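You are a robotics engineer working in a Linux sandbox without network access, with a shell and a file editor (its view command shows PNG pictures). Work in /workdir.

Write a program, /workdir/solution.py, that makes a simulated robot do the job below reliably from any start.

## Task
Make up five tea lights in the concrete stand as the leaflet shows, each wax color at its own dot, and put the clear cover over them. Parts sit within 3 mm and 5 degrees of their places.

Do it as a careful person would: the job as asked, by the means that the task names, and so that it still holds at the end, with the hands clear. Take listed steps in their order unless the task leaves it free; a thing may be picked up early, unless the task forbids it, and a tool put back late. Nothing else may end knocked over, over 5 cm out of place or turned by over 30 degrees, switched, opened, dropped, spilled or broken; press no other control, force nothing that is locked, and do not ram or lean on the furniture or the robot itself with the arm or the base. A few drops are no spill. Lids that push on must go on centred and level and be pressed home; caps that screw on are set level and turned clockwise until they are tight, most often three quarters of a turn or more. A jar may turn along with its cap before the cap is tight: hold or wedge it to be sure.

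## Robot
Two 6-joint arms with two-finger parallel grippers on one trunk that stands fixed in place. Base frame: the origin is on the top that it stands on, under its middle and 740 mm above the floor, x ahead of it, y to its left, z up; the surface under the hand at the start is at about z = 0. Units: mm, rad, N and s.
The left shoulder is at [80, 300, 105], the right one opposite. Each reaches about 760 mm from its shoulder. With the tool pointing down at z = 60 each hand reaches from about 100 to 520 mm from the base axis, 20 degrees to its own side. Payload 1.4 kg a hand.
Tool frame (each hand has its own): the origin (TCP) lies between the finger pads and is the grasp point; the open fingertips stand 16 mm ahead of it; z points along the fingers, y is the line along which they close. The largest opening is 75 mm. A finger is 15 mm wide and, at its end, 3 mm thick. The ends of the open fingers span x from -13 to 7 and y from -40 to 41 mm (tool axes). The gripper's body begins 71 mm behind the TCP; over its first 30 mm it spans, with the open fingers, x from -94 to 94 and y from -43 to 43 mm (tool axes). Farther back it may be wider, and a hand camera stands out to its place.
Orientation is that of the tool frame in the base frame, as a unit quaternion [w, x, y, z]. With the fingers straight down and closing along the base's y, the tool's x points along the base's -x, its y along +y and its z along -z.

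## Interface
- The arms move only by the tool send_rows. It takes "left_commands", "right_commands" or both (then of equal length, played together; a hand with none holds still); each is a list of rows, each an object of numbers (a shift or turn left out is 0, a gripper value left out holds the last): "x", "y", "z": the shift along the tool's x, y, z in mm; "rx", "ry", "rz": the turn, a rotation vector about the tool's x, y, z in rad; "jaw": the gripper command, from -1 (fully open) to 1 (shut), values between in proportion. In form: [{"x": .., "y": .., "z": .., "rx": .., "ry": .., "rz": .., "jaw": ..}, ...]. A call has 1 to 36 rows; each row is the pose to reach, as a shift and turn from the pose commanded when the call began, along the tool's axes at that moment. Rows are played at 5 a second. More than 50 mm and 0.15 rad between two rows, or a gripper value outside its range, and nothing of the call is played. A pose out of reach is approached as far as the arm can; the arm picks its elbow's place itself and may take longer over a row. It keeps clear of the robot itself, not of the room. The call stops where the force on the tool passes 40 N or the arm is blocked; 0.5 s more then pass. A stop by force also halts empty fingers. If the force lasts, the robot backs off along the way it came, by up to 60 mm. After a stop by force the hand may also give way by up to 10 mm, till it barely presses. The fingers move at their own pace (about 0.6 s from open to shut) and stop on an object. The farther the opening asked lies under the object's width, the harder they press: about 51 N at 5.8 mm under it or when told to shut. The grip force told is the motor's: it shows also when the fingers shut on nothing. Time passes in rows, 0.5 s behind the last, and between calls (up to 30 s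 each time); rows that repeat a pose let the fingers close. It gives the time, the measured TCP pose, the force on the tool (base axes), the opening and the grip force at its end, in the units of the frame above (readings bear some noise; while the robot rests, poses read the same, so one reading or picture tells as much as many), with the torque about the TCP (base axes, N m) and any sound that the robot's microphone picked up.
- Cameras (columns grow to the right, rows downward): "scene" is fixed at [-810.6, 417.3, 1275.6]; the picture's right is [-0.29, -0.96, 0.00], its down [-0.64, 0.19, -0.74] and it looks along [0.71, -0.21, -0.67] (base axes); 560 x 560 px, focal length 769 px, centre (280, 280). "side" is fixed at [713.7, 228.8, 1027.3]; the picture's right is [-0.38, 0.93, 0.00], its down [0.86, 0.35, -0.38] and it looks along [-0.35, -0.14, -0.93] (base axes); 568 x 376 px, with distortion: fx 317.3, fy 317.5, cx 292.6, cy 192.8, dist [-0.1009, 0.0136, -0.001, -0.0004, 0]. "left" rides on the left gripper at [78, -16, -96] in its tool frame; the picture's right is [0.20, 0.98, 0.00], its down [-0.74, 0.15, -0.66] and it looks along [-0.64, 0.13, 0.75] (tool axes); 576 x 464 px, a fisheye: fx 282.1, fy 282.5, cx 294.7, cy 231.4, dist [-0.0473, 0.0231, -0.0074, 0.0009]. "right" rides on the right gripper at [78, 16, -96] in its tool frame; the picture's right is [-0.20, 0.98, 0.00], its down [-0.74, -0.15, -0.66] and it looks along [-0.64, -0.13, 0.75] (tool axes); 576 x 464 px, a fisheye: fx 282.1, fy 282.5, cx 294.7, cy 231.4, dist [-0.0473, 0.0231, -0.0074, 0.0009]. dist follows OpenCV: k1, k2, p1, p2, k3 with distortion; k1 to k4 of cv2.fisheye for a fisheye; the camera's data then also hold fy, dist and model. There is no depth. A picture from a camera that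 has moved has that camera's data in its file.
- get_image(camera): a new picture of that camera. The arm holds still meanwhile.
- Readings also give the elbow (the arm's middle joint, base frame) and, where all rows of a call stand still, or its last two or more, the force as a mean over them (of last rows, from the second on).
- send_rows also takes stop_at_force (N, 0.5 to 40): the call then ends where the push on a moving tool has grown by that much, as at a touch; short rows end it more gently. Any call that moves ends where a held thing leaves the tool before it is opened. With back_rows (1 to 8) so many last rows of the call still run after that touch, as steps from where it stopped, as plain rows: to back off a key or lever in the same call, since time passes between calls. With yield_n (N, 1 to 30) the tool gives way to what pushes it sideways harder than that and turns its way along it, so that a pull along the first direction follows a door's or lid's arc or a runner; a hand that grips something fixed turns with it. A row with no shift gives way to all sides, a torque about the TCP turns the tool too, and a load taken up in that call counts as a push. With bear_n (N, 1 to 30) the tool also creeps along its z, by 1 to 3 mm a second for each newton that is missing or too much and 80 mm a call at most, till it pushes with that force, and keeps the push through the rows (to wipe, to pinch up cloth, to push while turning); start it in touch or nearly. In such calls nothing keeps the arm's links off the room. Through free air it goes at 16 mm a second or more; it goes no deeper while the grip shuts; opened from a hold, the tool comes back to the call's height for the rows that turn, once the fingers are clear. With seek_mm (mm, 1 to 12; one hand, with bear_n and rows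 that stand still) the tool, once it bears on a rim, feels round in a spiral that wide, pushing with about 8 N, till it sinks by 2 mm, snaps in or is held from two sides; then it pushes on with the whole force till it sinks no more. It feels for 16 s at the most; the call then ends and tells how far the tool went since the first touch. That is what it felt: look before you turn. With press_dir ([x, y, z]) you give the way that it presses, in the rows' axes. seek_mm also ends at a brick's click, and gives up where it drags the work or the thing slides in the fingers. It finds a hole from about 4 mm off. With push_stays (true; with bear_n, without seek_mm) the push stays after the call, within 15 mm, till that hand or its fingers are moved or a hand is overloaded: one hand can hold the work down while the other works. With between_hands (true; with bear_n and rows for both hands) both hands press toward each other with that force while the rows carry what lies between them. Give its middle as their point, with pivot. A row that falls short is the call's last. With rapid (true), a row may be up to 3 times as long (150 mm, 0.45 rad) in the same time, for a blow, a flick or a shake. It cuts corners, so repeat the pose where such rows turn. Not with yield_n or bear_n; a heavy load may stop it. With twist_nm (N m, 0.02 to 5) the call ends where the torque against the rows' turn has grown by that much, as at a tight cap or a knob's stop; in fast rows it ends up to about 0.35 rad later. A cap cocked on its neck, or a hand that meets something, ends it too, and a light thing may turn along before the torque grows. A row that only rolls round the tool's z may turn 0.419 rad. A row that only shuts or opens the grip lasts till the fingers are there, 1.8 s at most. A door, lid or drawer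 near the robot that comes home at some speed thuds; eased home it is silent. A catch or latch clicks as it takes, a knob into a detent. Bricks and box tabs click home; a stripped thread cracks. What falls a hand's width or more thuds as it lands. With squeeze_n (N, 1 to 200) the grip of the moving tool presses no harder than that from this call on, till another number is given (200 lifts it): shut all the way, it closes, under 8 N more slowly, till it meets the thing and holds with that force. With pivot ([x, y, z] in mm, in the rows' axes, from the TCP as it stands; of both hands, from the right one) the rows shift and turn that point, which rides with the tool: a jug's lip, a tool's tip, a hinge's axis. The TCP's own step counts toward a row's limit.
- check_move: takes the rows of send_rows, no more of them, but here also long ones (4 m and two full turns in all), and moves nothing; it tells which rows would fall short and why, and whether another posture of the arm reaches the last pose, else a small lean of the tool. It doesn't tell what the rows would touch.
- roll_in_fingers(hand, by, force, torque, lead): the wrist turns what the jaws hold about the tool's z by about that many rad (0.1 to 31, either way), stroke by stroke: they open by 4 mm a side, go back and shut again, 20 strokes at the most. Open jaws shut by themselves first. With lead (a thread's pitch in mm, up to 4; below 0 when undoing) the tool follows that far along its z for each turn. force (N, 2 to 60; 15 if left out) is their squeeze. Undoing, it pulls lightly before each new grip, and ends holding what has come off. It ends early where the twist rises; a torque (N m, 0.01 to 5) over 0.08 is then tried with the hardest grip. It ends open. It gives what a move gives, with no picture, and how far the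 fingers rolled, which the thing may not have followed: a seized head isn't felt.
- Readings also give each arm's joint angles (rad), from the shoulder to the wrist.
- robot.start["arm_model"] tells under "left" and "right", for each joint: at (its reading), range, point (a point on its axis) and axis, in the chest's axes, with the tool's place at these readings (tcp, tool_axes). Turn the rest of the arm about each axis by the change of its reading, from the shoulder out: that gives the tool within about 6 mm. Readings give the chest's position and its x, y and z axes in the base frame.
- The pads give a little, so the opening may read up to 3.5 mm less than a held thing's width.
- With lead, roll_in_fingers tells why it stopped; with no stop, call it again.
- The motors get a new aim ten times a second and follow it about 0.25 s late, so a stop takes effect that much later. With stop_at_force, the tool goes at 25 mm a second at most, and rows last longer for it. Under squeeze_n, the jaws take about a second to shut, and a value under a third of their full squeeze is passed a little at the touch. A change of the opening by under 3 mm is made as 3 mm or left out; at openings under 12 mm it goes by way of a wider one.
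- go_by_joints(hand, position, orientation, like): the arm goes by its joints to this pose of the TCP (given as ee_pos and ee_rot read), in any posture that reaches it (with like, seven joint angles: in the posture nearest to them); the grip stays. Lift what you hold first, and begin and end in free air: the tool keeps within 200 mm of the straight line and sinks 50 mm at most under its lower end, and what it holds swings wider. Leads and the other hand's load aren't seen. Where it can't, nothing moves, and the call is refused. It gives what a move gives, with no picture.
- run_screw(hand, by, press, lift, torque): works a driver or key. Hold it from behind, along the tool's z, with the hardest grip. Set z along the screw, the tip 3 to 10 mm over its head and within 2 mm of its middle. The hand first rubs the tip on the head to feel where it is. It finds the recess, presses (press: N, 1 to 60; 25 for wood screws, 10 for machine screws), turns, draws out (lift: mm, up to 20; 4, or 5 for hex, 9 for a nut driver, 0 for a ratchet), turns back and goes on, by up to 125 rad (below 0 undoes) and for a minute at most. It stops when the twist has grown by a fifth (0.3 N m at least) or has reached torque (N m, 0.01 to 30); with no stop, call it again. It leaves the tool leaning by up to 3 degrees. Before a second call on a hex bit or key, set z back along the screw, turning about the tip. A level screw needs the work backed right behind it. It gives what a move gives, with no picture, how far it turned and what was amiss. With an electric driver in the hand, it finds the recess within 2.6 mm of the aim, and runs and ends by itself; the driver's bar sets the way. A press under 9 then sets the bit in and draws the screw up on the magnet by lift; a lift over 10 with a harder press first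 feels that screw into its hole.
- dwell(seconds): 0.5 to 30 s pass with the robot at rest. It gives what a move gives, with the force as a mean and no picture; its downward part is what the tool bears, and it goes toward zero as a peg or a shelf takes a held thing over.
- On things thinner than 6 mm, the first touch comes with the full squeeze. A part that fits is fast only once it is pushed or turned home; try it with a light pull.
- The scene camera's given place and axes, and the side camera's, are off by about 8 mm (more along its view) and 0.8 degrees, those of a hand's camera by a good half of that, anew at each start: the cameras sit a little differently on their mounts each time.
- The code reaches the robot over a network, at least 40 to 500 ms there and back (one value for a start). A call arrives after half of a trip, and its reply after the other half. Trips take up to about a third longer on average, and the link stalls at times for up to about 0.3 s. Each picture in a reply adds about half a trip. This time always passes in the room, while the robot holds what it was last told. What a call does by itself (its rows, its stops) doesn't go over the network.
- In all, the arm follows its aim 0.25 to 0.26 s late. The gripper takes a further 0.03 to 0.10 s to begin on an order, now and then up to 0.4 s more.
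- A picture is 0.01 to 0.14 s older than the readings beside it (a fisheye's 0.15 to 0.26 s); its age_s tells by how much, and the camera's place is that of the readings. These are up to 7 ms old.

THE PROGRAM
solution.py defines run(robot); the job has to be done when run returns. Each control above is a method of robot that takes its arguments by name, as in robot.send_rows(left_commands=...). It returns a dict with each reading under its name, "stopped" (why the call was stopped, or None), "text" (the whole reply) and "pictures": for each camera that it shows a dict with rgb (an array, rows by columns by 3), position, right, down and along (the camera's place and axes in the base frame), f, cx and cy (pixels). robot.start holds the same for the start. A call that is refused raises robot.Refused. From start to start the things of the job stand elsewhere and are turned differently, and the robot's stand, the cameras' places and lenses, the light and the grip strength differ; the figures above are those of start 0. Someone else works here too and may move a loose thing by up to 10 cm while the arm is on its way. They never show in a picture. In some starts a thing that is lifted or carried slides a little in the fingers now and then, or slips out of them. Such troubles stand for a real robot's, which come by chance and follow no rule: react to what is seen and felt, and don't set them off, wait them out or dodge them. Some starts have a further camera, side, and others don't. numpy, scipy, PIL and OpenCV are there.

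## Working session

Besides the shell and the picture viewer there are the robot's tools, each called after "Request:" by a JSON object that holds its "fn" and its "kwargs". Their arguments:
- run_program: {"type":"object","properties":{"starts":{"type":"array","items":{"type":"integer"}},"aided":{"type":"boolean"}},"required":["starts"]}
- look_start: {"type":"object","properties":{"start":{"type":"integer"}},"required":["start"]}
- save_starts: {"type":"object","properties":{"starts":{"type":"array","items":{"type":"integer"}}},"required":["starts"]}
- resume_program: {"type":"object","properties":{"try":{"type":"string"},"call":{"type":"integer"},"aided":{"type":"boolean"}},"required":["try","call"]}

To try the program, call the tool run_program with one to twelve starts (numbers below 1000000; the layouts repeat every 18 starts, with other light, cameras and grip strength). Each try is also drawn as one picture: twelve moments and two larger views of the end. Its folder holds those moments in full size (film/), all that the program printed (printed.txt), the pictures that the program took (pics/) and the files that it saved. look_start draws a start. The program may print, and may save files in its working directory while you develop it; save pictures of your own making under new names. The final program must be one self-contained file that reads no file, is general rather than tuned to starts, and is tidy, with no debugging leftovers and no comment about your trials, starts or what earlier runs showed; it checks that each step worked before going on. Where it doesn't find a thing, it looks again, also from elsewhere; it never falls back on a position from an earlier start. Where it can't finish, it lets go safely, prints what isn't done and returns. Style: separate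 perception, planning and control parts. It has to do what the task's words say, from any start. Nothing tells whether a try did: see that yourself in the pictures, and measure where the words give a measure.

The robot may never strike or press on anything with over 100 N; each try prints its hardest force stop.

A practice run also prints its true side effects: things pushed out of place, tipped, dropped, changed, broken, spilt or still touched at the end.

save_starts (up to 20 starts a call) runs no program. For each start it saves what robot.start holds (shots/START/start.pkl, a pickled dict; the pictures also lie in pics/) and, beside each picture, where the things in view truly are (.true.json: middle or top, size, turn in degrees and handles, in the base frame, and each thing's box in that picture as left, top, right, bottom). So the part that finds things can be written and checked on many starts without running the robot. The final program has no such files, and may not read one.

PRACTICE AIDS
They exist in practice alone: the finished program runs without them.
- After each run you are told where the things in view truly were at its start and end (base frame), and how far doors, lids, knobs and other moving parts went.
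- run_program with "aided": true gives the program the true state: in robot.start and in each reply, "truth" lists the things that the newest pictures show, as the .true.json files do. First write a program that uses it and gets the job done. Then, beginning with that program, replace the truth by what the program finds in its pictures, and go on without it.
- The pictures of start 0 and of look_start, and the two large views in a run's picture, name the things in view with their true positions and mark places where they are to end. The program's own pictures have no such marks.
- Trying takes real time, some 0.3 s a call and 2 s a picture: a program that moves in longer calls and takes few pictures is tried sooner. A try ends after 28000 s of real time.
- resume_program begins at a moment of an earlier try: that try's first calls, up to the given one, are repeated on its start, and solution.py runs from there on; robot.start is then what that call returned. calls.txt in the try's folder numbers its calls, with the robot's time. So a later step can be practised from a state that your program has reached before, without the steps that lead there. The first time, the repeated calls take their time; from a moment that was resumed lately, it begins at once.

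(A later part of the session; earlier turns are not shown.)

```bash
cd /workdir && cat src/s4_estimate.py src/s5_scene.py src/s5_sight.py
```

```text
from s3_find import *  # dev
# ======================================================================================
# Perception, part 4: where the hands and the things truly are
# ======================================================================================

# An arm's errors, in this order: joint offsets, sag per N m of weight, play of the base joint, shift and
# tilt of the arm's footing, the camera's seat on the gripper, and joint errors that pass as the arm moves on.
OFFSET, SAG, PLAY, FOOTING, SEAT, PASSING = (slice(*ends) for ends in itertools.pairwise((0, 6, 10, 11, 16, 22, 28)))
DEGREE = np.pi / 180
USUAL_ERRORS = DEGREE * np.r_[0.0, 0.35, -0.55, 0.0, 0.0, 0.0, 0.04, 0.15, 0.63, 0.7, 0.12, 0.0, 0.0, 0.0, 0.0, -1.0, [0.0] * 12]
ERROR_SPREAD = np.r_[DEGREE * np.r_[0.6, 0.5, 0.6, 2.0, 2.0, 2.6, 0.05, 0.08, 0.16, 0.4, 0.04],
                     7.5, 3.5, 3.0, [0.25 * DEGREE] * 2, [4.5] * 3, [0.35 * DEGREE] * 3,
                     DEGREE * np.r_[0.08, 0.03, 0.03, 0.11, 0.07, 0.06]]


@dataclass(eq=False)
class Thing:
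    """A part of the job. Its place is kept by the estimate; `misses` counts the latest looks that lacked it."""
    kind: str
    state: np.ndarray
    estimate: object = field(repr=False)
    colour: str = None
    hits: int = 0
    misses: int = 0

    @property
    def pose(self):
        return on_table(*self.estimate.mean[self.state])

    @property
    def place(self):
        return self.pose.p


class Estimate:
    """Extended Kalman filter over both arms' errors and the places of things, fed by hand cameras."""

    def __init__(self, readings, cameras):
        self.mean = np.tile(USUAL_ERRORS, 2)
        self.covariance = np.diag(np.tile(ERROR_SPREAD, 2) ** 2)
        self.errors = {hand: np.arange(len(USUAL_ERRORS)) + k * len(USUAL_ERRORS) for k, hand in enumerate(HANDS)}
        self.lenses = cameras
        self.mounts = {hand: readings[hand].inverse() @ cameras[hand].pose for hand in HANDS}
        self.q = {hand: inverse(hand, readings[hand]) for hand in HANDS}
        self.slack = dict.fromkeys(HANDS, 0.0)

    def follow(self, hand, reading):
        """Takes a new reading of the TCP."""
        q = inverse(hand, reading)
        self.recall(hand, q, np.clip(self.slack[hand] + (q[0] - self.q[hand][0]) / USUAL_ERRORS[PLAY][0], -1.0, 1.0))

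    def recall(self, hand, q, slack):
        """Puts the arm in a posture; what was known of the passing errors fades with the change."""
        change = q - self.q[hand]
        self.q[hand], self.slack[hand] = q, slack
        kept = np.exp(-np.abs(change) / 0.05 - norm(change) / 0.5)
        passing = self.errors[hand][PASSING]
        self.mean[passing] *= kept
        self.covariance[passing] *= kept[:, None]
        self.covariance[:, passing] *= kept
        self.covariance[passing, passing] += (1 - kept**2) * ERROR_SPREAD[PASSING] ** 2

    def _joint_errors(self, hand, q, slack, errors):
        total = errors[..., OFFSET] + errors[..., PASSING] + np.zeros_like(q)
        total[..., 1:5] += errors[..., SAG] * gravity_torques(hand, q)
        total[..., :1] -= errors[..., PLAY] * slack
        return total

    @staticmethod
    def _footing(hand, errors):
        """The pose that takes the arm from where it is said to stand to where it does."""
        shift, tilt = errors[..., FOOTING][..., :3], errors[..., FOOTING][..., 3:]
        axes = turn(0, tilt[..., 0]) @ turn(1, tilt[..., 1])
        return Pose(shift + ARM_BASE[hand] - axes @ ARM_BASE[hand], axes)

    def joints(self, hand):
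        q = self.q[hand]
        return q + self._joint_errors(hand, q, self.slack[hand], self.mean[self.errors[hand]])

    def tool(self, hand):
        return self._footing(hand, self.mean[self.errors[hand]]) @ forward(hand, self.joints(hand))

    def seat(self, hand):
        """The camera's pose in the tool frame."""
        return self.mounts[hand].nudged(self.mean[self.errors[hand][SEAT]])

    def camera(self, hand):
        return self.lenses[hand].at(self.tool(hand) @ self.seat(hand))

    def angles_for(self, hand, pose):
        """What the joints will read when the TCP is truly at the pose, or at each of a batch of poses."""
        errors = self.mean[self.errors[hand]]
        footing = self._footing(hand, errors)
        q = wanted = inverse(hand, Pose(footing.local(pose.p), footing.R.T @ pose.R))
        slack = np.clip(self.slack[hand] + (wanted[..., :1] - self.joints(hand)[0]) / 3e-4, -1.0, 1.0)
        for _ in range(2):
            q = wanted - self._joint_errors(hand, q, slack, errors)
        return q

    def reading_for(self, hand, pose):
        return forward(hand, self.angles_for(hand, pose))

    def add(self, kind, pose, spread=40.0):
        size = len(self.mean)
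        self.mean = np.r_[self.mean, pose.p[:2], pose.yaw]
        self.covariance = np.pad(self.covariance, (0, 3))
        thing = Thing(kind, np.arange(size, size + 3), self)
        self.loosen(thing, spread)
        return thing

    def loosen(self, thing, spread, pose=None):
        """Allows for a thing having moved, to about `pose` if that is given."""
        if pose is not None:
            self.mean[thing.state] = *pose.p[:2], pose.yaw
        self.covariance[thing.state, thing.state] += np.array([spread, spread, spread / 150.0]) ** 2

    def _pixels(self, hand, points, states):
        """Pixels of points for a batch of states: arm errors, then a thing's x, y and yaw if they are its points."""
        errors, places = states[:, :len(USUAL_ERRORS)], states[:, len(USUAL_ERRORS):]
        if places.size:
            q = self.q[hand]
            origins, axes = link_frames(hand, q + self._joint_errors(hand, q, self.slack[hand], errors))
            world = points @ turn(2, places[:, 2]).transpose(0, 2, 1) + places[:, None] * [1, 1, 0]
            footing = self._footing(hand, errors)
            points = ((world - footing.p[:, None]) @ footing.R - origins[-1][:, None]) @ axes[-1]
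        mount, seats = self.mounts[hand], errors[:, SEAT]
        local = (points - mount.p - seats[:, None, :3]) @ (Rotation.from_rotvec(seats[:, 3:]).as_matrix() @ mount.R)
        return self.lenses[hand].pixels(local)

    def doubt(self, hand, thing):
        """By how many pixels a thing may be off the place where the camera expects it (one deviation)."""
        used = np.r_[self.errors[hand], thing.state]
        pixels = self._pixels(hand, np.zeros((1, 3)), self.mean[used] + 1e-5 * np.eye(len(used) + 1, len(used), -1))
        slopes = (pixels[1:, 0] - pixels[0, 0]) / 1e-5
        return np.sqrt(np.linalg.eigvalsh(slopes.T @ self.covariance[np.ix_(used, used)] @ slopes)[-1])

    def sight(self, hand, thing, found, blur=0.3, gate=4.5):
        """Takes in the edges of a thing (None: the hand's own fingers) unless they are over `gate` deviations off.

        Each group of edges may be off as a whole by `blur` pixels. Returns whether they were taken in.
        """
        used, points = self.errors[hand], found.outline.points
        if thing is not None:
            used = np.r_[used, thing.state]
        together = found.outline.group[:, None] == found.outline.group
        noise = 0.4**2 * np.eye(len(points)) + blur**2 * together * (1.0 + found.normals @ found.normals.T)
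        state = prior = self.mean[used]
        for _ in range(3):
            pixels = self._pixels(hand, points, state + 1e-5 * np.eye(len(used) + 1, len(used), -1))
            misses = ((found.pixels - pixels) * found.normals).sum(-1)
            slopes = (misses[0] - misses[1:]).T / 1e-5
            surprise = misses[0] - slopes @ (prior - state)
            shared = self.covariance[:, used] @ slopes.T
            gain = np.linalg.solve(slopes @ shared[used] + noise, np.c_[shared.T, surprise]).T
            gain, pull = gain[:-1], gain[-1]
            state = prior + gain[used] @ surprise
        if pull @ slopes @ shared[used] @ pull > gate**2:
            return False
        self.mean += gain @ surprise
        self.covariance -= gain @ shared.T
        self.covariance = (self.covariance + self.covariance.T) / 2
        return True
from s4_estimate import *  # dev
# ======================================================================================
# Perception, part 5: the map of the table
# ======================================================================================

LAYERS = ("cup", "wick", "wax")  # what goes into each pocket, in this order
FOUND, ABSENT, UNCLEAR = "found", "absent", "unclear"
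GONE = 2  # so many looks in a row must lack a thing
ROUND_FREEDOM = [5.0, 5.0, 2.0, 0.004, 0.004, 0.001]
LONG_FREEDOM = [5.0, 5.0, 5.0, 0.03, 0.03, 0.05]
CELLS = grid(np.arange(-100.0, 860.0, 25.0), np.arange(-700.0, 760.0, 25.0), [0.0])[:, :, 0]


@dataclass
class Shot:
    """A hand camera's view, with the posture that it was taken in."""
    hand: str
    q: np.ndarray
    slack: float
    view: View


class Scene:
    """What is known of the things on the table, and what is in the stand."""

    def __init__(self, start, estimate):
        self.estimate = estimate
        self.things = []
        self.dot_votes = [Counter() for _ in POCKETS]
        self.filled = [0] * len(POCKETS)
        self.carried = None
        self.own_view = {}
        for hand in HANDS:
            view = View(start["pictures"][hand], estimate.camera(hand))
            estimate.sight(hand, None, fit_fingers(view, estimate.tool(hand), start[hand + "_opening"]))
            view = View(start["pictures"][hand], estimate.camera(hand))
            view.hide_gripper(estimate.tool(hand), FULL_OPENING)
            self.own_view[hand] = view
        overviews = {name: self._masked(picture, name if name in HANDS else None, FULL_OPENING)
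                     for name, picture in start["pictures"].items()}
        self.leaflet = None
        self.place_leaflet(list(overviews.values()))
        self.looks, self.grey_looks = np.zeros(CELLS.shape[:2]), np.zeros(CELLS.shape[:2])
        self.table = self._table_cells(overviews["scene"])

    def _table_cells(self, view):
        """The cells in reach that an overview doesn't show to be off the table."""
        view.hide_leaflet(self.leaflet, 10.0)
        maybe = (~view.shows(CELLS) | is_grey(view, CELLS, 0.3)).astype(np.uint8)
        in_reach = np.min([norm(CELLS - ARM_BASE[hand]) for hand in HANDS], 0) < 800.0
        beside = self.leaflet.local(CELLS)
        return (cv2.dilate(maybe, np.ones((3, 3))) > 0) & in_reach & (leaflet_distance(beside) > 0.0) & (beside[..., 1] < 130.0)

    def bare_places(self):
        """Places with bare table all round."""
        bare = cv2.erode((self.grey_looks > 0.6 * self.looks).astype(np.uint8), np.ones((3, 3))) > 0
        return [place for place in CELLS[bare] if all(bearing(hand, place)[1] > 170.0 for hand in HANDS)]

    def solids(self, without=None):
        """Upright cylinders (x, y, top, radius) and boxes (pose, top), save a thing or a pocket's content."""
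        things = [thing for thing in self.things if thing is not without]
        cylinders = [(*thing.place[:2], HEIGHT[thing.kind], 2.5 if thing.kind == "wick" else RADIUS[thing.kind] + 0.5)
                     for thing in things if thing.kind in RADIUS]
        for pocket, level in enumerate(self.filled):
            if level and pocket != without and self.one("stand"):
                cylinders.append((*self.pocket(pocket)[:2], SEAT_HEIGHT["cup"] + HEIGHT["cup"], RADIUS["cup"] + 0.8))
                cylinders += [(*self.pocket(pocket)[:2], SEAT_HEIGHT["wick"] + HEIGHT["wick"], 3.0)] * (level > 1)
        boxes = [(thing.pose, HEIGHT[thing.kind]) for thing in things if thing.kind not in RADIUS]
        return np.reshape(cylinders, (-1, 4)), boxes

    def pocket(self, pocket):
        return self.one("stand").pose([POCKETS[pocket], 0.0, 0.0])

    def place_leaflet(self, views):
        robot = np.vstack([robot_spheres(hand, self.estimate.joints(hand))[0] for hand in HANDS])
        self.leaflet = find_leaflet(views, robot, self.leaflet)

    def _masked(self, picture, carrier, opening):
        view = View(picture, self.estimate.camera(carrier) if carrier else Camera(picture))
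        view.hide_spheres(*mast_spheres())
        for hand in HANDS:
            centres, radii = robot_spheres(hand, self.estimate.joints(hand))
            if hand == carrier:
                view.hide_gripper(self.estimate.tool(hand), opening)
                view.hide_spheres(centres[-3:], radii[-3:])
            else:
                view.hide_spheres(centres, radii + 8.0)
        return view

    def shot(self, hand, picture, opening):
        view = self._masked(picture, hand, opening)
        view.hide_leaflet(self.leaflet, 8.0)
        return Shot(hand, self.estimate.q[hand], self.estimate.slack[hand], view)

    def of_kind(self, kind):
        """The things of a kind, save those that are missed at their places."""
        return [thing for thing in self.things if thing.kind == kind and thing.misses < GONE]

    def one(self, kind):
        return next(iter(self.of_kind(kind)), None)

    def dot(self, pocket):
        return next((name for name, _ in self.dot_votes[pocket].most_common(1)), None)

    def lacking(self, kind):
        """How many more loose things of a kind there should be."""
        wanted = sum(level <= LAYERS.index(kind) for level in self.filled) if kind in LAYERS else 1
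        return wanted - len(self.of_kind(kind)) - (self.carried is not None and self.carried.kind == kind)

    def lacking_colours(self):
        known = [thing.colour for thing in (*self.of_kind("wax"), self.carried) if thing is not None]
        return set(HUES) - set(known) - {self.dot(pocket) for pocket, level in enumerate(self.filled) if level == len(LAYERS)}

    def outline(self, kind, pose, eye, other_than=None):
        """The edges of a thing at a pose that other things leave in sight, and their share of them all."""
        local_eye = pose.local(eye)
        if kind == "stand":
            whole = stand_outline(local_eye, [LEDGE + HEIGHT["cup"] if level else 0.0 for level in self.filled])
        else:
            whole = cover_outline(local_eye) if kind == "cover" else part_outline(kind, local_eye)
        hiding = [(thing.place + HEIGHT[thing.kind] * UP, RADIUS[thing.kind]) for thing in self.things
                  if thing.kind in ("cup", "wax") and thing is not other_than and thing.misses < GONE]
        if kind != "stand" and self.one("stand"):
            hiding += [(self.one("stand").pose([along, 0.0, 32.0 if any(self.filled) else 18.0]), 27.0)
                       for along in np.linspace(-100.0, 100.0, 9)]
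        part = unhidden(whole, local_eye, [(*pose.local(top), radius) for top, radius in hiding])
        return part, len(part) / max(len(whole), 1)

    def match(self, view, kind, pose, reach, thing=None):
        """Fits a thing within `reach` of a pose. Returns the verdict and the fit."""
        eye = view.camera.pose.p
        distance = norm(eye - pose.p)
        if distance > (380.0 if kind == "wick" else 480.0) or eye[2] < (0.4 if kind in RADIUS else 0.3) * distance:
            return UNCLEAR, None
        outline, share = self.outline(kind, pose, eye, thing)
        if len(outline) < 8 or share * view.shows(pose(outline.points)).mean() < (0.55 if kind in RADIUS else 0.3):
            return UNCLEAR, None
        if kind in RADIUS:
            found = fit(view, outline, search(view, outline, pose, reach), ROUND_FREEDOM)
        else:
            pose = search(view, outline, pose, reach, reach / 250.0)
            found = fit(view, self.outline(kind, pose, eye, thing)[0], pose, LONG_FREEDOM, (4.0, 3.0, 2.0, 1.5))
        found.seen *= share
        if found.seen > (0.55 if kind in RADIUS else 0.3) and self._bears_out(view, kind, found):
            return FOUND, found
        plain = found.seen > (0.85 if kind in RADIUS else 0.5) and distance < 300.0 and eye[2] > 0.55 * distance
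        return ABSENT if plain and found.support < 0.55 else UNCLEAR, found

    @staticmethod
    def _bears_out(view, kind, found):
        if kind in ("cup", "wax"):
            colour = colour_name(view, found.pose(circle(HEIGHT[kind] * UP, 10.0, BRIGHT, 16).points))
            return found.support > 0.7 and (colour is not None) == (kind == "wax")
        if kind == "wick":
            stem = stem_contrast(view, found.pose)
            return found.support > 0.75 and (stem is None or stem > 0.06)
        return found.support > 0.7 and len(found.outline) > 25

    def track(self, shot, thing):
        """Looks for a thing at its place, and takes in what is seen."""
        view, estimate = shot.view, self.estimate
        view.camera = estimate.camera(shot.hand)
        scale = norm(view.camera.pose.p - thing.place) / view.camera.focal[0]
        reach = np.clip(3.5 * scale * estimate.doubt(shot.hand, thing) + 2.0, 4.0, 20.0)
        verdict, found = self.match(view, thing.kind, thing.pose, reach, thing)
        if verdict == FOUND and not self._take_in(shot, thing, found):
            estimate.loosen(thing, 3.0)
            verdict = FOUND if self._take_in(shot, thing, found) else UNCLEAR
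        thing.misses += verdict == ABSENT
        return verdict

    def _take_in(self, shot, thing, found):
        view = shot.view
        if not self.estimate.sight(shot.hand, thing, found, 0.5 if thing.kind in ("cup", "cover") else 0.25):
            return False
        view.camera = self.estimate.camera(shot.hand)
        thing.hits, thing.misses = thing.hits + 1, 0
        if thing.kind == "stand":
            for along, level, votes in zip(POCKETS, self.filled, self.dot_votes):
                name = None if level else colour_name(view, thing.pose(circle([along, 0.0, LEDGE], 5.0, BRIGHT, 12).points))
                votes.update([name] if name else [])
        return True

    def _add(self, shot, kind, found, colour=None):
        thing = self.estimate.add(kind, on_table(*found.pose.p[:2], found.pose.yaw))
        thing.colour = colour
        if self._take_in(shot, thing, found):
            self.enter(thing)

    def enter(self, thing):
        """Puts a thing on the map, in place of one like it that has been missed."""
        missed = [old for old in self.things if (old.kind, old.colour) == (thing.kind, thing.colour) and old.misses >= GONE]
        if missed:
            self.things.remove(min(missed, key=lambda old: norm(old.place - thing.place)))
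        self.things.append(thing)

    def room(self, place, without=None):
        """Distance of a place from the nearest known thing."""
        distances = [leaflet_distance(self.leaflet.local(place)) + 10.0, norm(place[:2]) - 45.0]
        for thing in self.things:
            local = thing.pose.local(place)[:2]
            if thing is not without and thing.misses < GONE:
                distances.append(norm(local) - RADIUS[thing.kind] if thing.kind in RADIUS else box_distance(np.abs(local) - OUTLINE))
        return min(distances)

    def discover(self, shot, kind):
        """Adds the things of a kind that a shot shows and the map lacks."""
        view = shot.view
        view.camera = self.estimate.camera(shot.hand)
        if kind == "stand":
            pose, score = stand_place(view)
            verdict, found = self.match(view, kind, pose, 14.0) if score > 0.7 else (UNCLEAR, None)
            ends = found.outline.points[:, 0] if verdict == FOUND else np.zeros(1)
            if (np.abs(ends) > BLOCK[0] - 1.0).sum() > 9 and found.support > 0.85:
                self._add(shot, kind, found)
            return
        for place in wax_places(view) if kind == "wax" else ring_places(view, kind):
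            if self.room(place, self.one("cover")) > RADIUS[kind] / 2:
                verdict, found = self.match(view, kind, Pose(place), 6.0 if kind == "wax" else 2.0)
                if verdict == FOUND:
                    top = found.pose(circle(HEIGHT[kind] * UP, 10.0, BRIGHT, 16).points)
                    colour = colour_name(view, top) if kind == "wax" else None
                    if colour is None or colour in self.lacking_colours():
                        self._add(shot, kind, found, colour)

    def replay(self, shots):
        """Goes through shots with each arm's posture recalled, and then returns to the present ones."""
        estimate = self.estimate
        present = {hand: (estimate.q[hand], estimate.slack[hand]) for hand in HANDS}
        for shot in shots:
            estimate.recall(shot.hand, shot.q, shot.slack)
            yield shot
            shot.view.shed()
        for hand in HANDS:
            estimate.recall(hand, *present[hand])

    def update(self, shot):
        """Tracks all things in a shot, the easiest first. Returns the verdict on each."""
        order = ("stand", "wax", "wick", "cup", "cover")
        return {thing: self.track(shot, thing) for thing in sorted(self.things, key=lambda thing: order.index(thing.kind))}

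    def observe(self, shot):
        """Tracks what is on the map and adds what it lacks. Returns the verdict on each thing."""
        verdicts = self.update(shot)
        for kind in ("stand", *LAYERS):
            if self.lacking(kind) > 0:
                self.discover(shot, kind)
        return verdicts

    def survey(self, shots):
        """Fills the map from shots. Stand and wax, which can't be mistaken, first settle the arms' errors."""
        for kinds in (("stand",), ("wax",), ("cup", "wick")):
            kinds = [kind for kind in kinds if self.lacking(kind) > 0]
            for shot in self.replay(shots if kinds else []):
                self.update(shot)
                for kind in kinds:
                    if kind != "stand" or self.lacking(kind):
                        self.discover(shot, kind)
        if self.lacking("cover"):
            pose, score = cover_place([shot.view for shot in shots], np.array([380.0, 80.0, 0.0]), 520.0)
            if score > 0.3:
                self.enter(self.estimate.add("cover", pose, 6.0))
        tally = Counter()
        for shot in self.replay(shots):
            for thing, verdict in self.update(shot).items():
                tally[thing] += (verdict == FOUND) - (verdict == ABSENT)
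            shown = shows_well(shot.view, shot.view.camera, CELLS)
            self.looks += shown
            self.grey_looks += shown & is_grey(shot.view, CELLS, 0.55)
        self.things = [thing for thing in self.things if tally[thing] >= 0]
        for kind in LAYERS:
            for thing in sorted(self.of_kind(kind), key=lambda thing: thing.hits)[:max(-self.lacking(kind), 0)]:
                self.things.remove(thing)
from s5_scene import *  # dev
# ======================================================================================
# Perception, part 6: parts in the fingers and in the stand
# ======================================================================================

HELD_FREEDOM = [2.0, 2.0, 2.0, 0.06, 0.06, 0.001]


@dataclass
class Load:
    """A part in the fingers. Its foot's pose is kept in the frame of the hand's camera."""
    kind: str
    colour: str
    seen: Pose

    def fit(self, view):
        pose = view.camera.pose @ self.seen
        outline = part_outline(self.kind, pose.local(view.camera.pose.p))
        return fit(view, outline, search(view, outline, pose, 3.0), HELD_FREEDOM)

    def hide(self, view):
        """Masks the part in a view of its hand's camera."""
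        if self.kind in RADIUS:
            foot = circle(0.0 * UP, RADIUS[self.kind] + 1.0, BRIGHT, 24).points
            top = foot * (0.2 if self.kind == "wick" else 1.0) + HEIGHT[self.kind] * UP
            view.hide_hull((view.camera.pose @ self.seen)(np.vstack([foot, top])), 3)
```

```bash
cd /workdir && cat src/s6_planning.py src/s6_transfers.py
```

```text
from s5_sight import *  # dev
# ======================================================================================
# Planning, part 1: clearances, routes and viewpoints
# ======================================================================================

TRAVEL_GAP = 12.0
UNREACHABLE = -1000.0


def other(hand):
    return HANDS[1 - HANDS.index(hand)]


def sphere_gaps(centres, radii, others, other_radii):
    """The least gap between each batch entry's spheres and some other spheres."""
    squares = (centres**2).sum(-1)[..., None] + (others**2).sum(-1) - 2.0 * centres @ others.T
    return ((np.sqrt(np.maximum(squares, 0.0)) - other_radii).min(-1) - radii).min(-1)


class Space:
    """What one arm has to keep clear of, with the opening and the load (spheres) that it has."""

    def __init__(self, scene, hand, opening, load=None, without=None, alone=False):
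        self.scene, self.hand = scene, hand
        self.cylinders, self.boxes = scene.solids(without)
        self.other_arm = robot_spheres(other(hand), scene.estimate.joints(other(hand)))
        if alone:
            self.other_arm = tuple(part[-3:] for part in self.other_arm)
        self.centres, self.radii = gripper_spheres(hand, opening)
        if load is not None:
            self.centres, self.radii = np.vstack([self.centres, load[0]]), np.r_[self.radii, load[1]]

    def angles(self, poses):
        return self.scene.estimate.angles_for(self.hand, poses)

    def gaps(self, poses):
        """The least room left at each of a batch of TCP poses."""
        q = self.angles(poses)
        gaps, reached = np.full(len(q), UNREACHABLE), joint_margin(q) > 0.0
        if reached.any():
            gaps[reached] = self._gaps(poses[reached], q[reached])
        return gaps

    def _gaps(self, poses, q):
        arm, arm_radii = arm_spheres(self.hand, q)
        gripper = self.centres @ poses.R.transpose(0, 2, 1) + poses.p[:, None]
        centres, radii = np.concatenate([arm, gripper], 1), np.r_[arm_radii, self.radii]
        beside = self.scene.leaflet.local(centres)
        wall = LEAFLET[2, 1] + 25.0 - beside[..., 1] - 0.08 * np.abs(beside[..., 0])
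        gaps = [centres[..., 2], leaflet_distance(beside) - 8.0, wall]
        for x, y, top, radius in self.cylinders:
            gaps.append(box_distance(np.stack([norm(centres[..., :2] - [x, y]) - radius, centres[..., 2] - top], -1)))
        for pose, top in self.boxes:
            gaps.append(box_distance(np.abs(pose.local(centres)) - [*OUTLINE, top]))
        column = ARM_BASE[self.hand] + np.outer([30.0, 70.0, 105.0], UP)
        own = norm(gripper[:, :, None] - arm[:, None, :8]) - arm_radii[:8] - self.radii[:, None]
        return np.min([(np.min(gaps, 0) - radii).min(1), sphere_gaps(centres, radii, *mast_spheres()),
                       sphere_gaps(centres, radii, *self.other_arm) - 20.0, own.min((1, 2)),
                       sphere_gaps(gripper, self.radii, column, np.array([42.0, 42.0, 52.0]))], 0)


def sweep(hand, start, goal, step):
    """Poses that lead from start to goal round the arm's base, each within a row of the last."""
    (turn_from, out_from), (turn_to, out_to) = bearing(hand, start.p), bearing(hand, goal.p)
    axes = turn(2, -turn_from) @ start.R
    spin = to_rotvec(turn(2, -turn_to) @ goal.R @ axes.T)
    roll = inverse(hand, goal)[5] - inverse(hand, start)[5]
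    if abs(roll) > 0.8 * np.pi and (spin @ axes[:, 2]) * roll < 0:
        spin -= 2 * np.pi * unit(spin)
    swing = turn_to - turn_from
    length = norm(np.array([swing * max(out_from, out_to), out_to - out_from, goal.p[2] - start.p[2]]))
    count = int(max(length / step, (abs(swing) + norm(spin)) / 0.135)) + 1
    poses = []
    for share in np.arange(1, count + 1) / count:
        angle = turn_from + share * swing
        place = ARM_BASE[hand] + (out_from + share * (out_to - out_from)) * heading(angle)
        height = start.p[2] + share * (goal.p[2] - start.p[2])
        poses.append(Pose(at_height(place, height), turn(2, angle) @ from_rotvec(share * spin) @ axes))
    return poses


def leant(space, pose):
    """The pose, leant outward as far as the joints need."""
    if joint_margin(space.angles(pose)) > 0.0:
        return pose
    across = heading(bearing(space.hand, pose.p)[0] - np.pi / 2)
    poses = batch([Pose(pose.p, from_rotvec(lean * across) @ pose.R) for lean in np.arange(0.0, 0.8, 0.02)])
    return poses[np.argmax(joint_margin(space.angles(poses)) > 0.005)]


def route(space, start, goal, step=30.0):
    """Poses of a clear way from start to goal, as low and direct as there is one, or None."""
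    hand = space.hand

    def stop_over(pose, height, reach):
        angle, out = bearing(hand, pose.p)
        return leant(space, Pose(at_height(ARM_BASE[hand] + min(out, reach) * heading(angle), height), pose.R))

    ends = np.maximum(space.gaps(batch([start, goal])), -60.0)
    top = max(start.p[2], goal.p[2])
    best, best_spare = None, -TRAVEL_GAP / 2
    for rise, reach in [(None, None), *itertools.product((0.0, 20.0, 50.0, 100.0, 170.0), (np.inf, 500.0, 380.0, 260.0))]:
        stops = [] if rise is None else [stop_over(pose, top + rise, reach) for pose in (start, goal)]
        poses = [leant(space, pose) for origin, stop in itertools.pairwise([start, *stops, goal])
                 if norm(origin.step_to(stop)) > 1e-3 for pose in sweep(hand, origin, stop, step)] or [goal]
        way = batch(poses)
        needed = np.minimum(ends[0] + 0.15 * norm(way.p - start.p), ends[1] + 0.15 * norm(way.p - goal.p))
        spare = (space.gaps(way) - np.minimum(needed - 1.0, TRAVEL_GAP)).min()
        if spare >= 0.0:
            return poses
        if spare > best_spare:
            best, best_spare = poses, spare
    return best


def stance(hand, angle, out, height, pitch=0.0, roll=0.0):
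    """A TCP pose by its bearing from the arm's base, its lean outward and its roll."""
    return Pose(ARM_BASE[hand] + out * heading(angle) + height * UP, tool_axes(angle, pitch) @ turn(2, roll))


def rest_pose(space):
    """A folded posture that leaves the middle of the table to the other arm."""
    outward = 1.0 if space.hand == "left" else -1.0
    poses = batch([stance(space.hand, outward * angle, 200.0, 170.0, 0.12) for angle in np.arange(0.7, -1.0, -0.1)])
    return poses[np.argmax(np.minimum(space.gaps(poses), 25.0))]


def viewpoints(scene, hands, interest, count):
    """For each hand, poses that show most of the cells of interest, above all those seldom seen."""
    rings = [(170.0, 110.0, -0.25), (230.0, 115.0, -0.12), (340.0, 125.0, 0.1), (430.0, 140.0, 0.27),
             (520.0, 140.0, 0.5), (600.0, 130.0, 0.72)]
    cells, worth = CELLS[interest > 0], interest[interest > 0]
    choices, shown = [], []
    for hand in hands:
        space, camera = Space(scene, hand, FULL_OPENING, alone=True), scene.estimate.camera(hand)
        poses = batch([leant(space, stance(hand, angle, *ring, roll))
                       for ring in rings for angle in np.arange(-2.1, 2.11, 0.21) for roll in (-1.2, -0.5, 0.0, 0.5, 1.2)])
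        for index in np.flatnonzero(space.gaps(poses) > 25.0):
            eye = poses[index] @ scene.estimate.seat(hand)
            halfway = scene.leaflet.local((cells + eye.p) / 2)
            choices.append((hand, poses[index]))
            shown.append(shows_well(scene.own_view[hand], camera.at(eye), cells) & (leaflet_distance(halfway) > 0.0))
    chosen = {hand: [] for hand in hands}
    shown = np.array(shown, float)
    for _ in range(count if choices else 0):
        best = np.argmax(shown @ worth)
        if shown[best] @ worth > 0.0:
            chosen[choices[best][0]].append(choices[best][1])
            worth = worth * (1.0 - 0.65 * shown[best])
            shown[best] = 0.0
    return {hand: sorted(poses, key=lambda pose: bearing(hand, pose.p)[0]) for hand, poses in chosen.items()}
from s6_planning import *  # dev
# ======================================================================================
# Planning, part 2: how to take hold of a part and where to put it
# ======================================================================================

OPEN_FOR = {"cup": 54.0, "wick": 20.0, "wax": 50.0, "cover": FULL_OPENING}
RELEASE_TO = {"cup": 47.0, "wick": 13.0, "wax": 43.0, "cover": 72.0}
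BITE = {"cup": 11.0, "wick": 7.0, "wax": 7.0, "cover": 20.0}  # how far below a part's top the fingertips go
DEEP_BITE = {"cup": 13.0, "wick": 14.0, "wax": 12.0, "cover": 20.0}  # the same, where it goes down on the table
RELEASE_HEIGHT = {"cup": 12.5, "wick": 12.8, "wax": 22.5, "cover": LEDGE}  # of a part's foot, in the stand
AIM_HEIGHT = {"cup": 22.0, "wick": 24.0, "wax": 47.0, "cover": 24.0}  # where it is lined up
CARRY_HEIGHT = {"cup": 42.0, "wick": 42.0, "wax": 54.0, "cover": 54.0}  # where it comes in over the stand
YAWS = np.radians(np.arange(0.0, 360.0, 12.0))
PITCHES = np.radians(np.arange(-15.0, 50.0, 3.0))
NO_WAY = 1000.0


@dataclass
class Transfer:
    """One hand takes a part at `hold` (the TCP's pose from the part's foot) and puts it down turned to `yaw`."""
    hand: str
    hold: Pose
    yaw: float
    cost: float
    spot: np.ndarray = None  # a place on the table, if the part can't go straight into the stand


def holds(kind, yaws, pitches, bite, along=0.0):
    """TCP poses relative to a part's foot, for each pitch and yaw."""
    pitch, yaw = grid(pitches, yaws).reshape(-1, 2).T
    axes = tool_axes(yaw, pitch)
    tips = np.stack([-2.0 + 4.0 * np.clip(pitch / 0.5, -1.0, 1.0), 0.0 * pitch, FINGERTIP - 0.4 + 0.0 * pitch], -1)
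    return Pose((HEIGHT[kind] - bite) * UP + along * heading(yaw) - (axes @ tips[..., None])[..., 0], axes)


def backed_off(poses, distance):
    """Poses drawn back, halfway between along the fingers and straight up."""
    return poses.shifted(distance * unit(UP - poses.R[..., 2]))


def load_spheres(kind, pose):
    """Spheres that cover a part with its foot at `pose` in the tool frame."""
    if kind == "cover":
        centres, radius = grid(np.linspace(-110.0, 110.0, 10), [-13.0, 13.0], [18.0, 26.0]).reshape(-1, 3), 20.0
    elif kind == "wick":
        centres, radius = np.vstack([circle(3.0 * UP, 4.0, BRIGHT, 4).points, 12.0 * UP]), 4.0
    else:
        centres, radius = circle(HEIGHT[kind] / 2 * UP, RADIUS[kind] - 10.0, BRIGHT, 6).points, 12.0
    return pose(centres), np.full(len(centres), radius)


def pose_costs(space, stages, least_gap=1.5):
    """How awkward a move through the stages is, for each entry of the batches."""
    gaps = np.min([space.gaps(poses) for poses in stages], 0)
    q = np.array([space.angles(poses) for poses in stages])
    strain = np.maximum(0.1 - joint_margin(q), 0.0).max(0) * 8.0 + np.maximum(0.7 - q[..., 2], 0.0).max(0) * 3.0
    return np.where(gaps > least_gap, 0.3 * np.maximum(7.0 - gaps, 0.0) + strain + 0.1 * np.abs(q[0, :, 5]), NO_WAY)


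def table_costs(scene, hand, kind, place, hold, thing):
    """Costs of taking a round part from a place on the table, or of putting it there."""
    space = Space(scene, hand, OPEN_FOR[kind], without=thing, alone=True)
    return pose_costs(space, [backed_off(hold.shifted(place), distance) for distance in (0.0, 15.0, 32.0)])


def pocket_costs(scene, hand, kind, pocket, hold):
    space = Space(scene, hand, RELEASE_TO[kind], without=pocket, alone=True)
    heights = (RELEASE_HEIGHT[kind], AIM_HEIGHT[kind], max(AIM_HEIGHT[kind], 36.0))
    return pose_costs(space, [hold.shifted(scene.pocket(pocket) + height * UP) for height in heights])


def join(hand, hold, take, put, pitch_cost, spot=None):
    """The cheapest transfer, given the costs of taking and of putting by pitch and yaw."""
    take, put = take.reshape(len(PITCHES), -1), put.reshape(len(PITCHES), -1)
    costs = take.min(1) + put.min(1) + pitch_cost * np.abs(PITCHES + 0.05)
    best = costs.argmin()
    return Transfer(hand, hold[best * len(YAWS) + take[best].argmin()], YAWS[put[best].argmin()], costs[best], spot)


def cheapest(transfers):
    return min(transfers, key=lambda transfer: transfer.cost)


def plan_transfer(scene, thing, pocket, hands=HANDS):
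    """The best way to bring a round part to a pocket: straight, or first to a spot on the table."""
    kind = thing.kind
    hold, deep = holds(kind, YAWS, PITCHES, BITE[kind]), holds(kind, YAWS, PITCHES, DEEP_BITE[kind])
    puts = {hand: pocket_costs(scene, hand, kind, pocket, hold) for hand in HANDS}

    def straight_from(place, hands):
        return cheapest([join(hand, hold, table_costs(scene, hand, kind, place, hold, thing), puts[hand], 8.0) for hand in hands])

    best = straight_from(thing.place, hands)
    if best.cost < 5.0:
        return best
    takes = {hand: table_costs(scene, hand, kind, thing.place, deep, thing) for hand in hands}
    takers = [hand for hand in hands if takes[hand].min() < NO_WAY]
    putter = min(HANDS, key=lambda hand: join(hand, hold, 0.0 * puts[hand], puts[hand], 8.0).cost)
    for hand in takers:
        for spot in free_spots(scene, thing, {hand, putter})[:4]:
            first = join(hand, deep, takes[hand], table_costs(scene, hand, kind, spot, deep, thing), 1.0, spot)
            first.cost += 2.5 + straight_from(spot, [putter]).cost
            best = cheapest([best, first])
    return best if best.cost < NO_WAY else None


def free_spots(scene, thing, hands):
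    """Free places on the table in easy reach of the hands, the best first."""
    spots = np.reshape([place for place in scene.bare_places() if norm(place - thing.place) > 40.0], (-1, 3))
    room = np.array([scene.room(spot, thing) for spot in spots])
    stretch = np.max([np.abs(norm(spots - ARM_BASE[hand]) - 330.0) for hand in hands], 0)
    costs = np.maximum(75.0 - room, 0.0) * 4.0 + np.maximum(stretch - 70.0, 0.0) * 2.0 + 0.2 * norm(spots - thing.place)
    return [spots[index] for index in np.argsort(costs) if room[index] > RADIUS[thing.kind] + 15.0]
```

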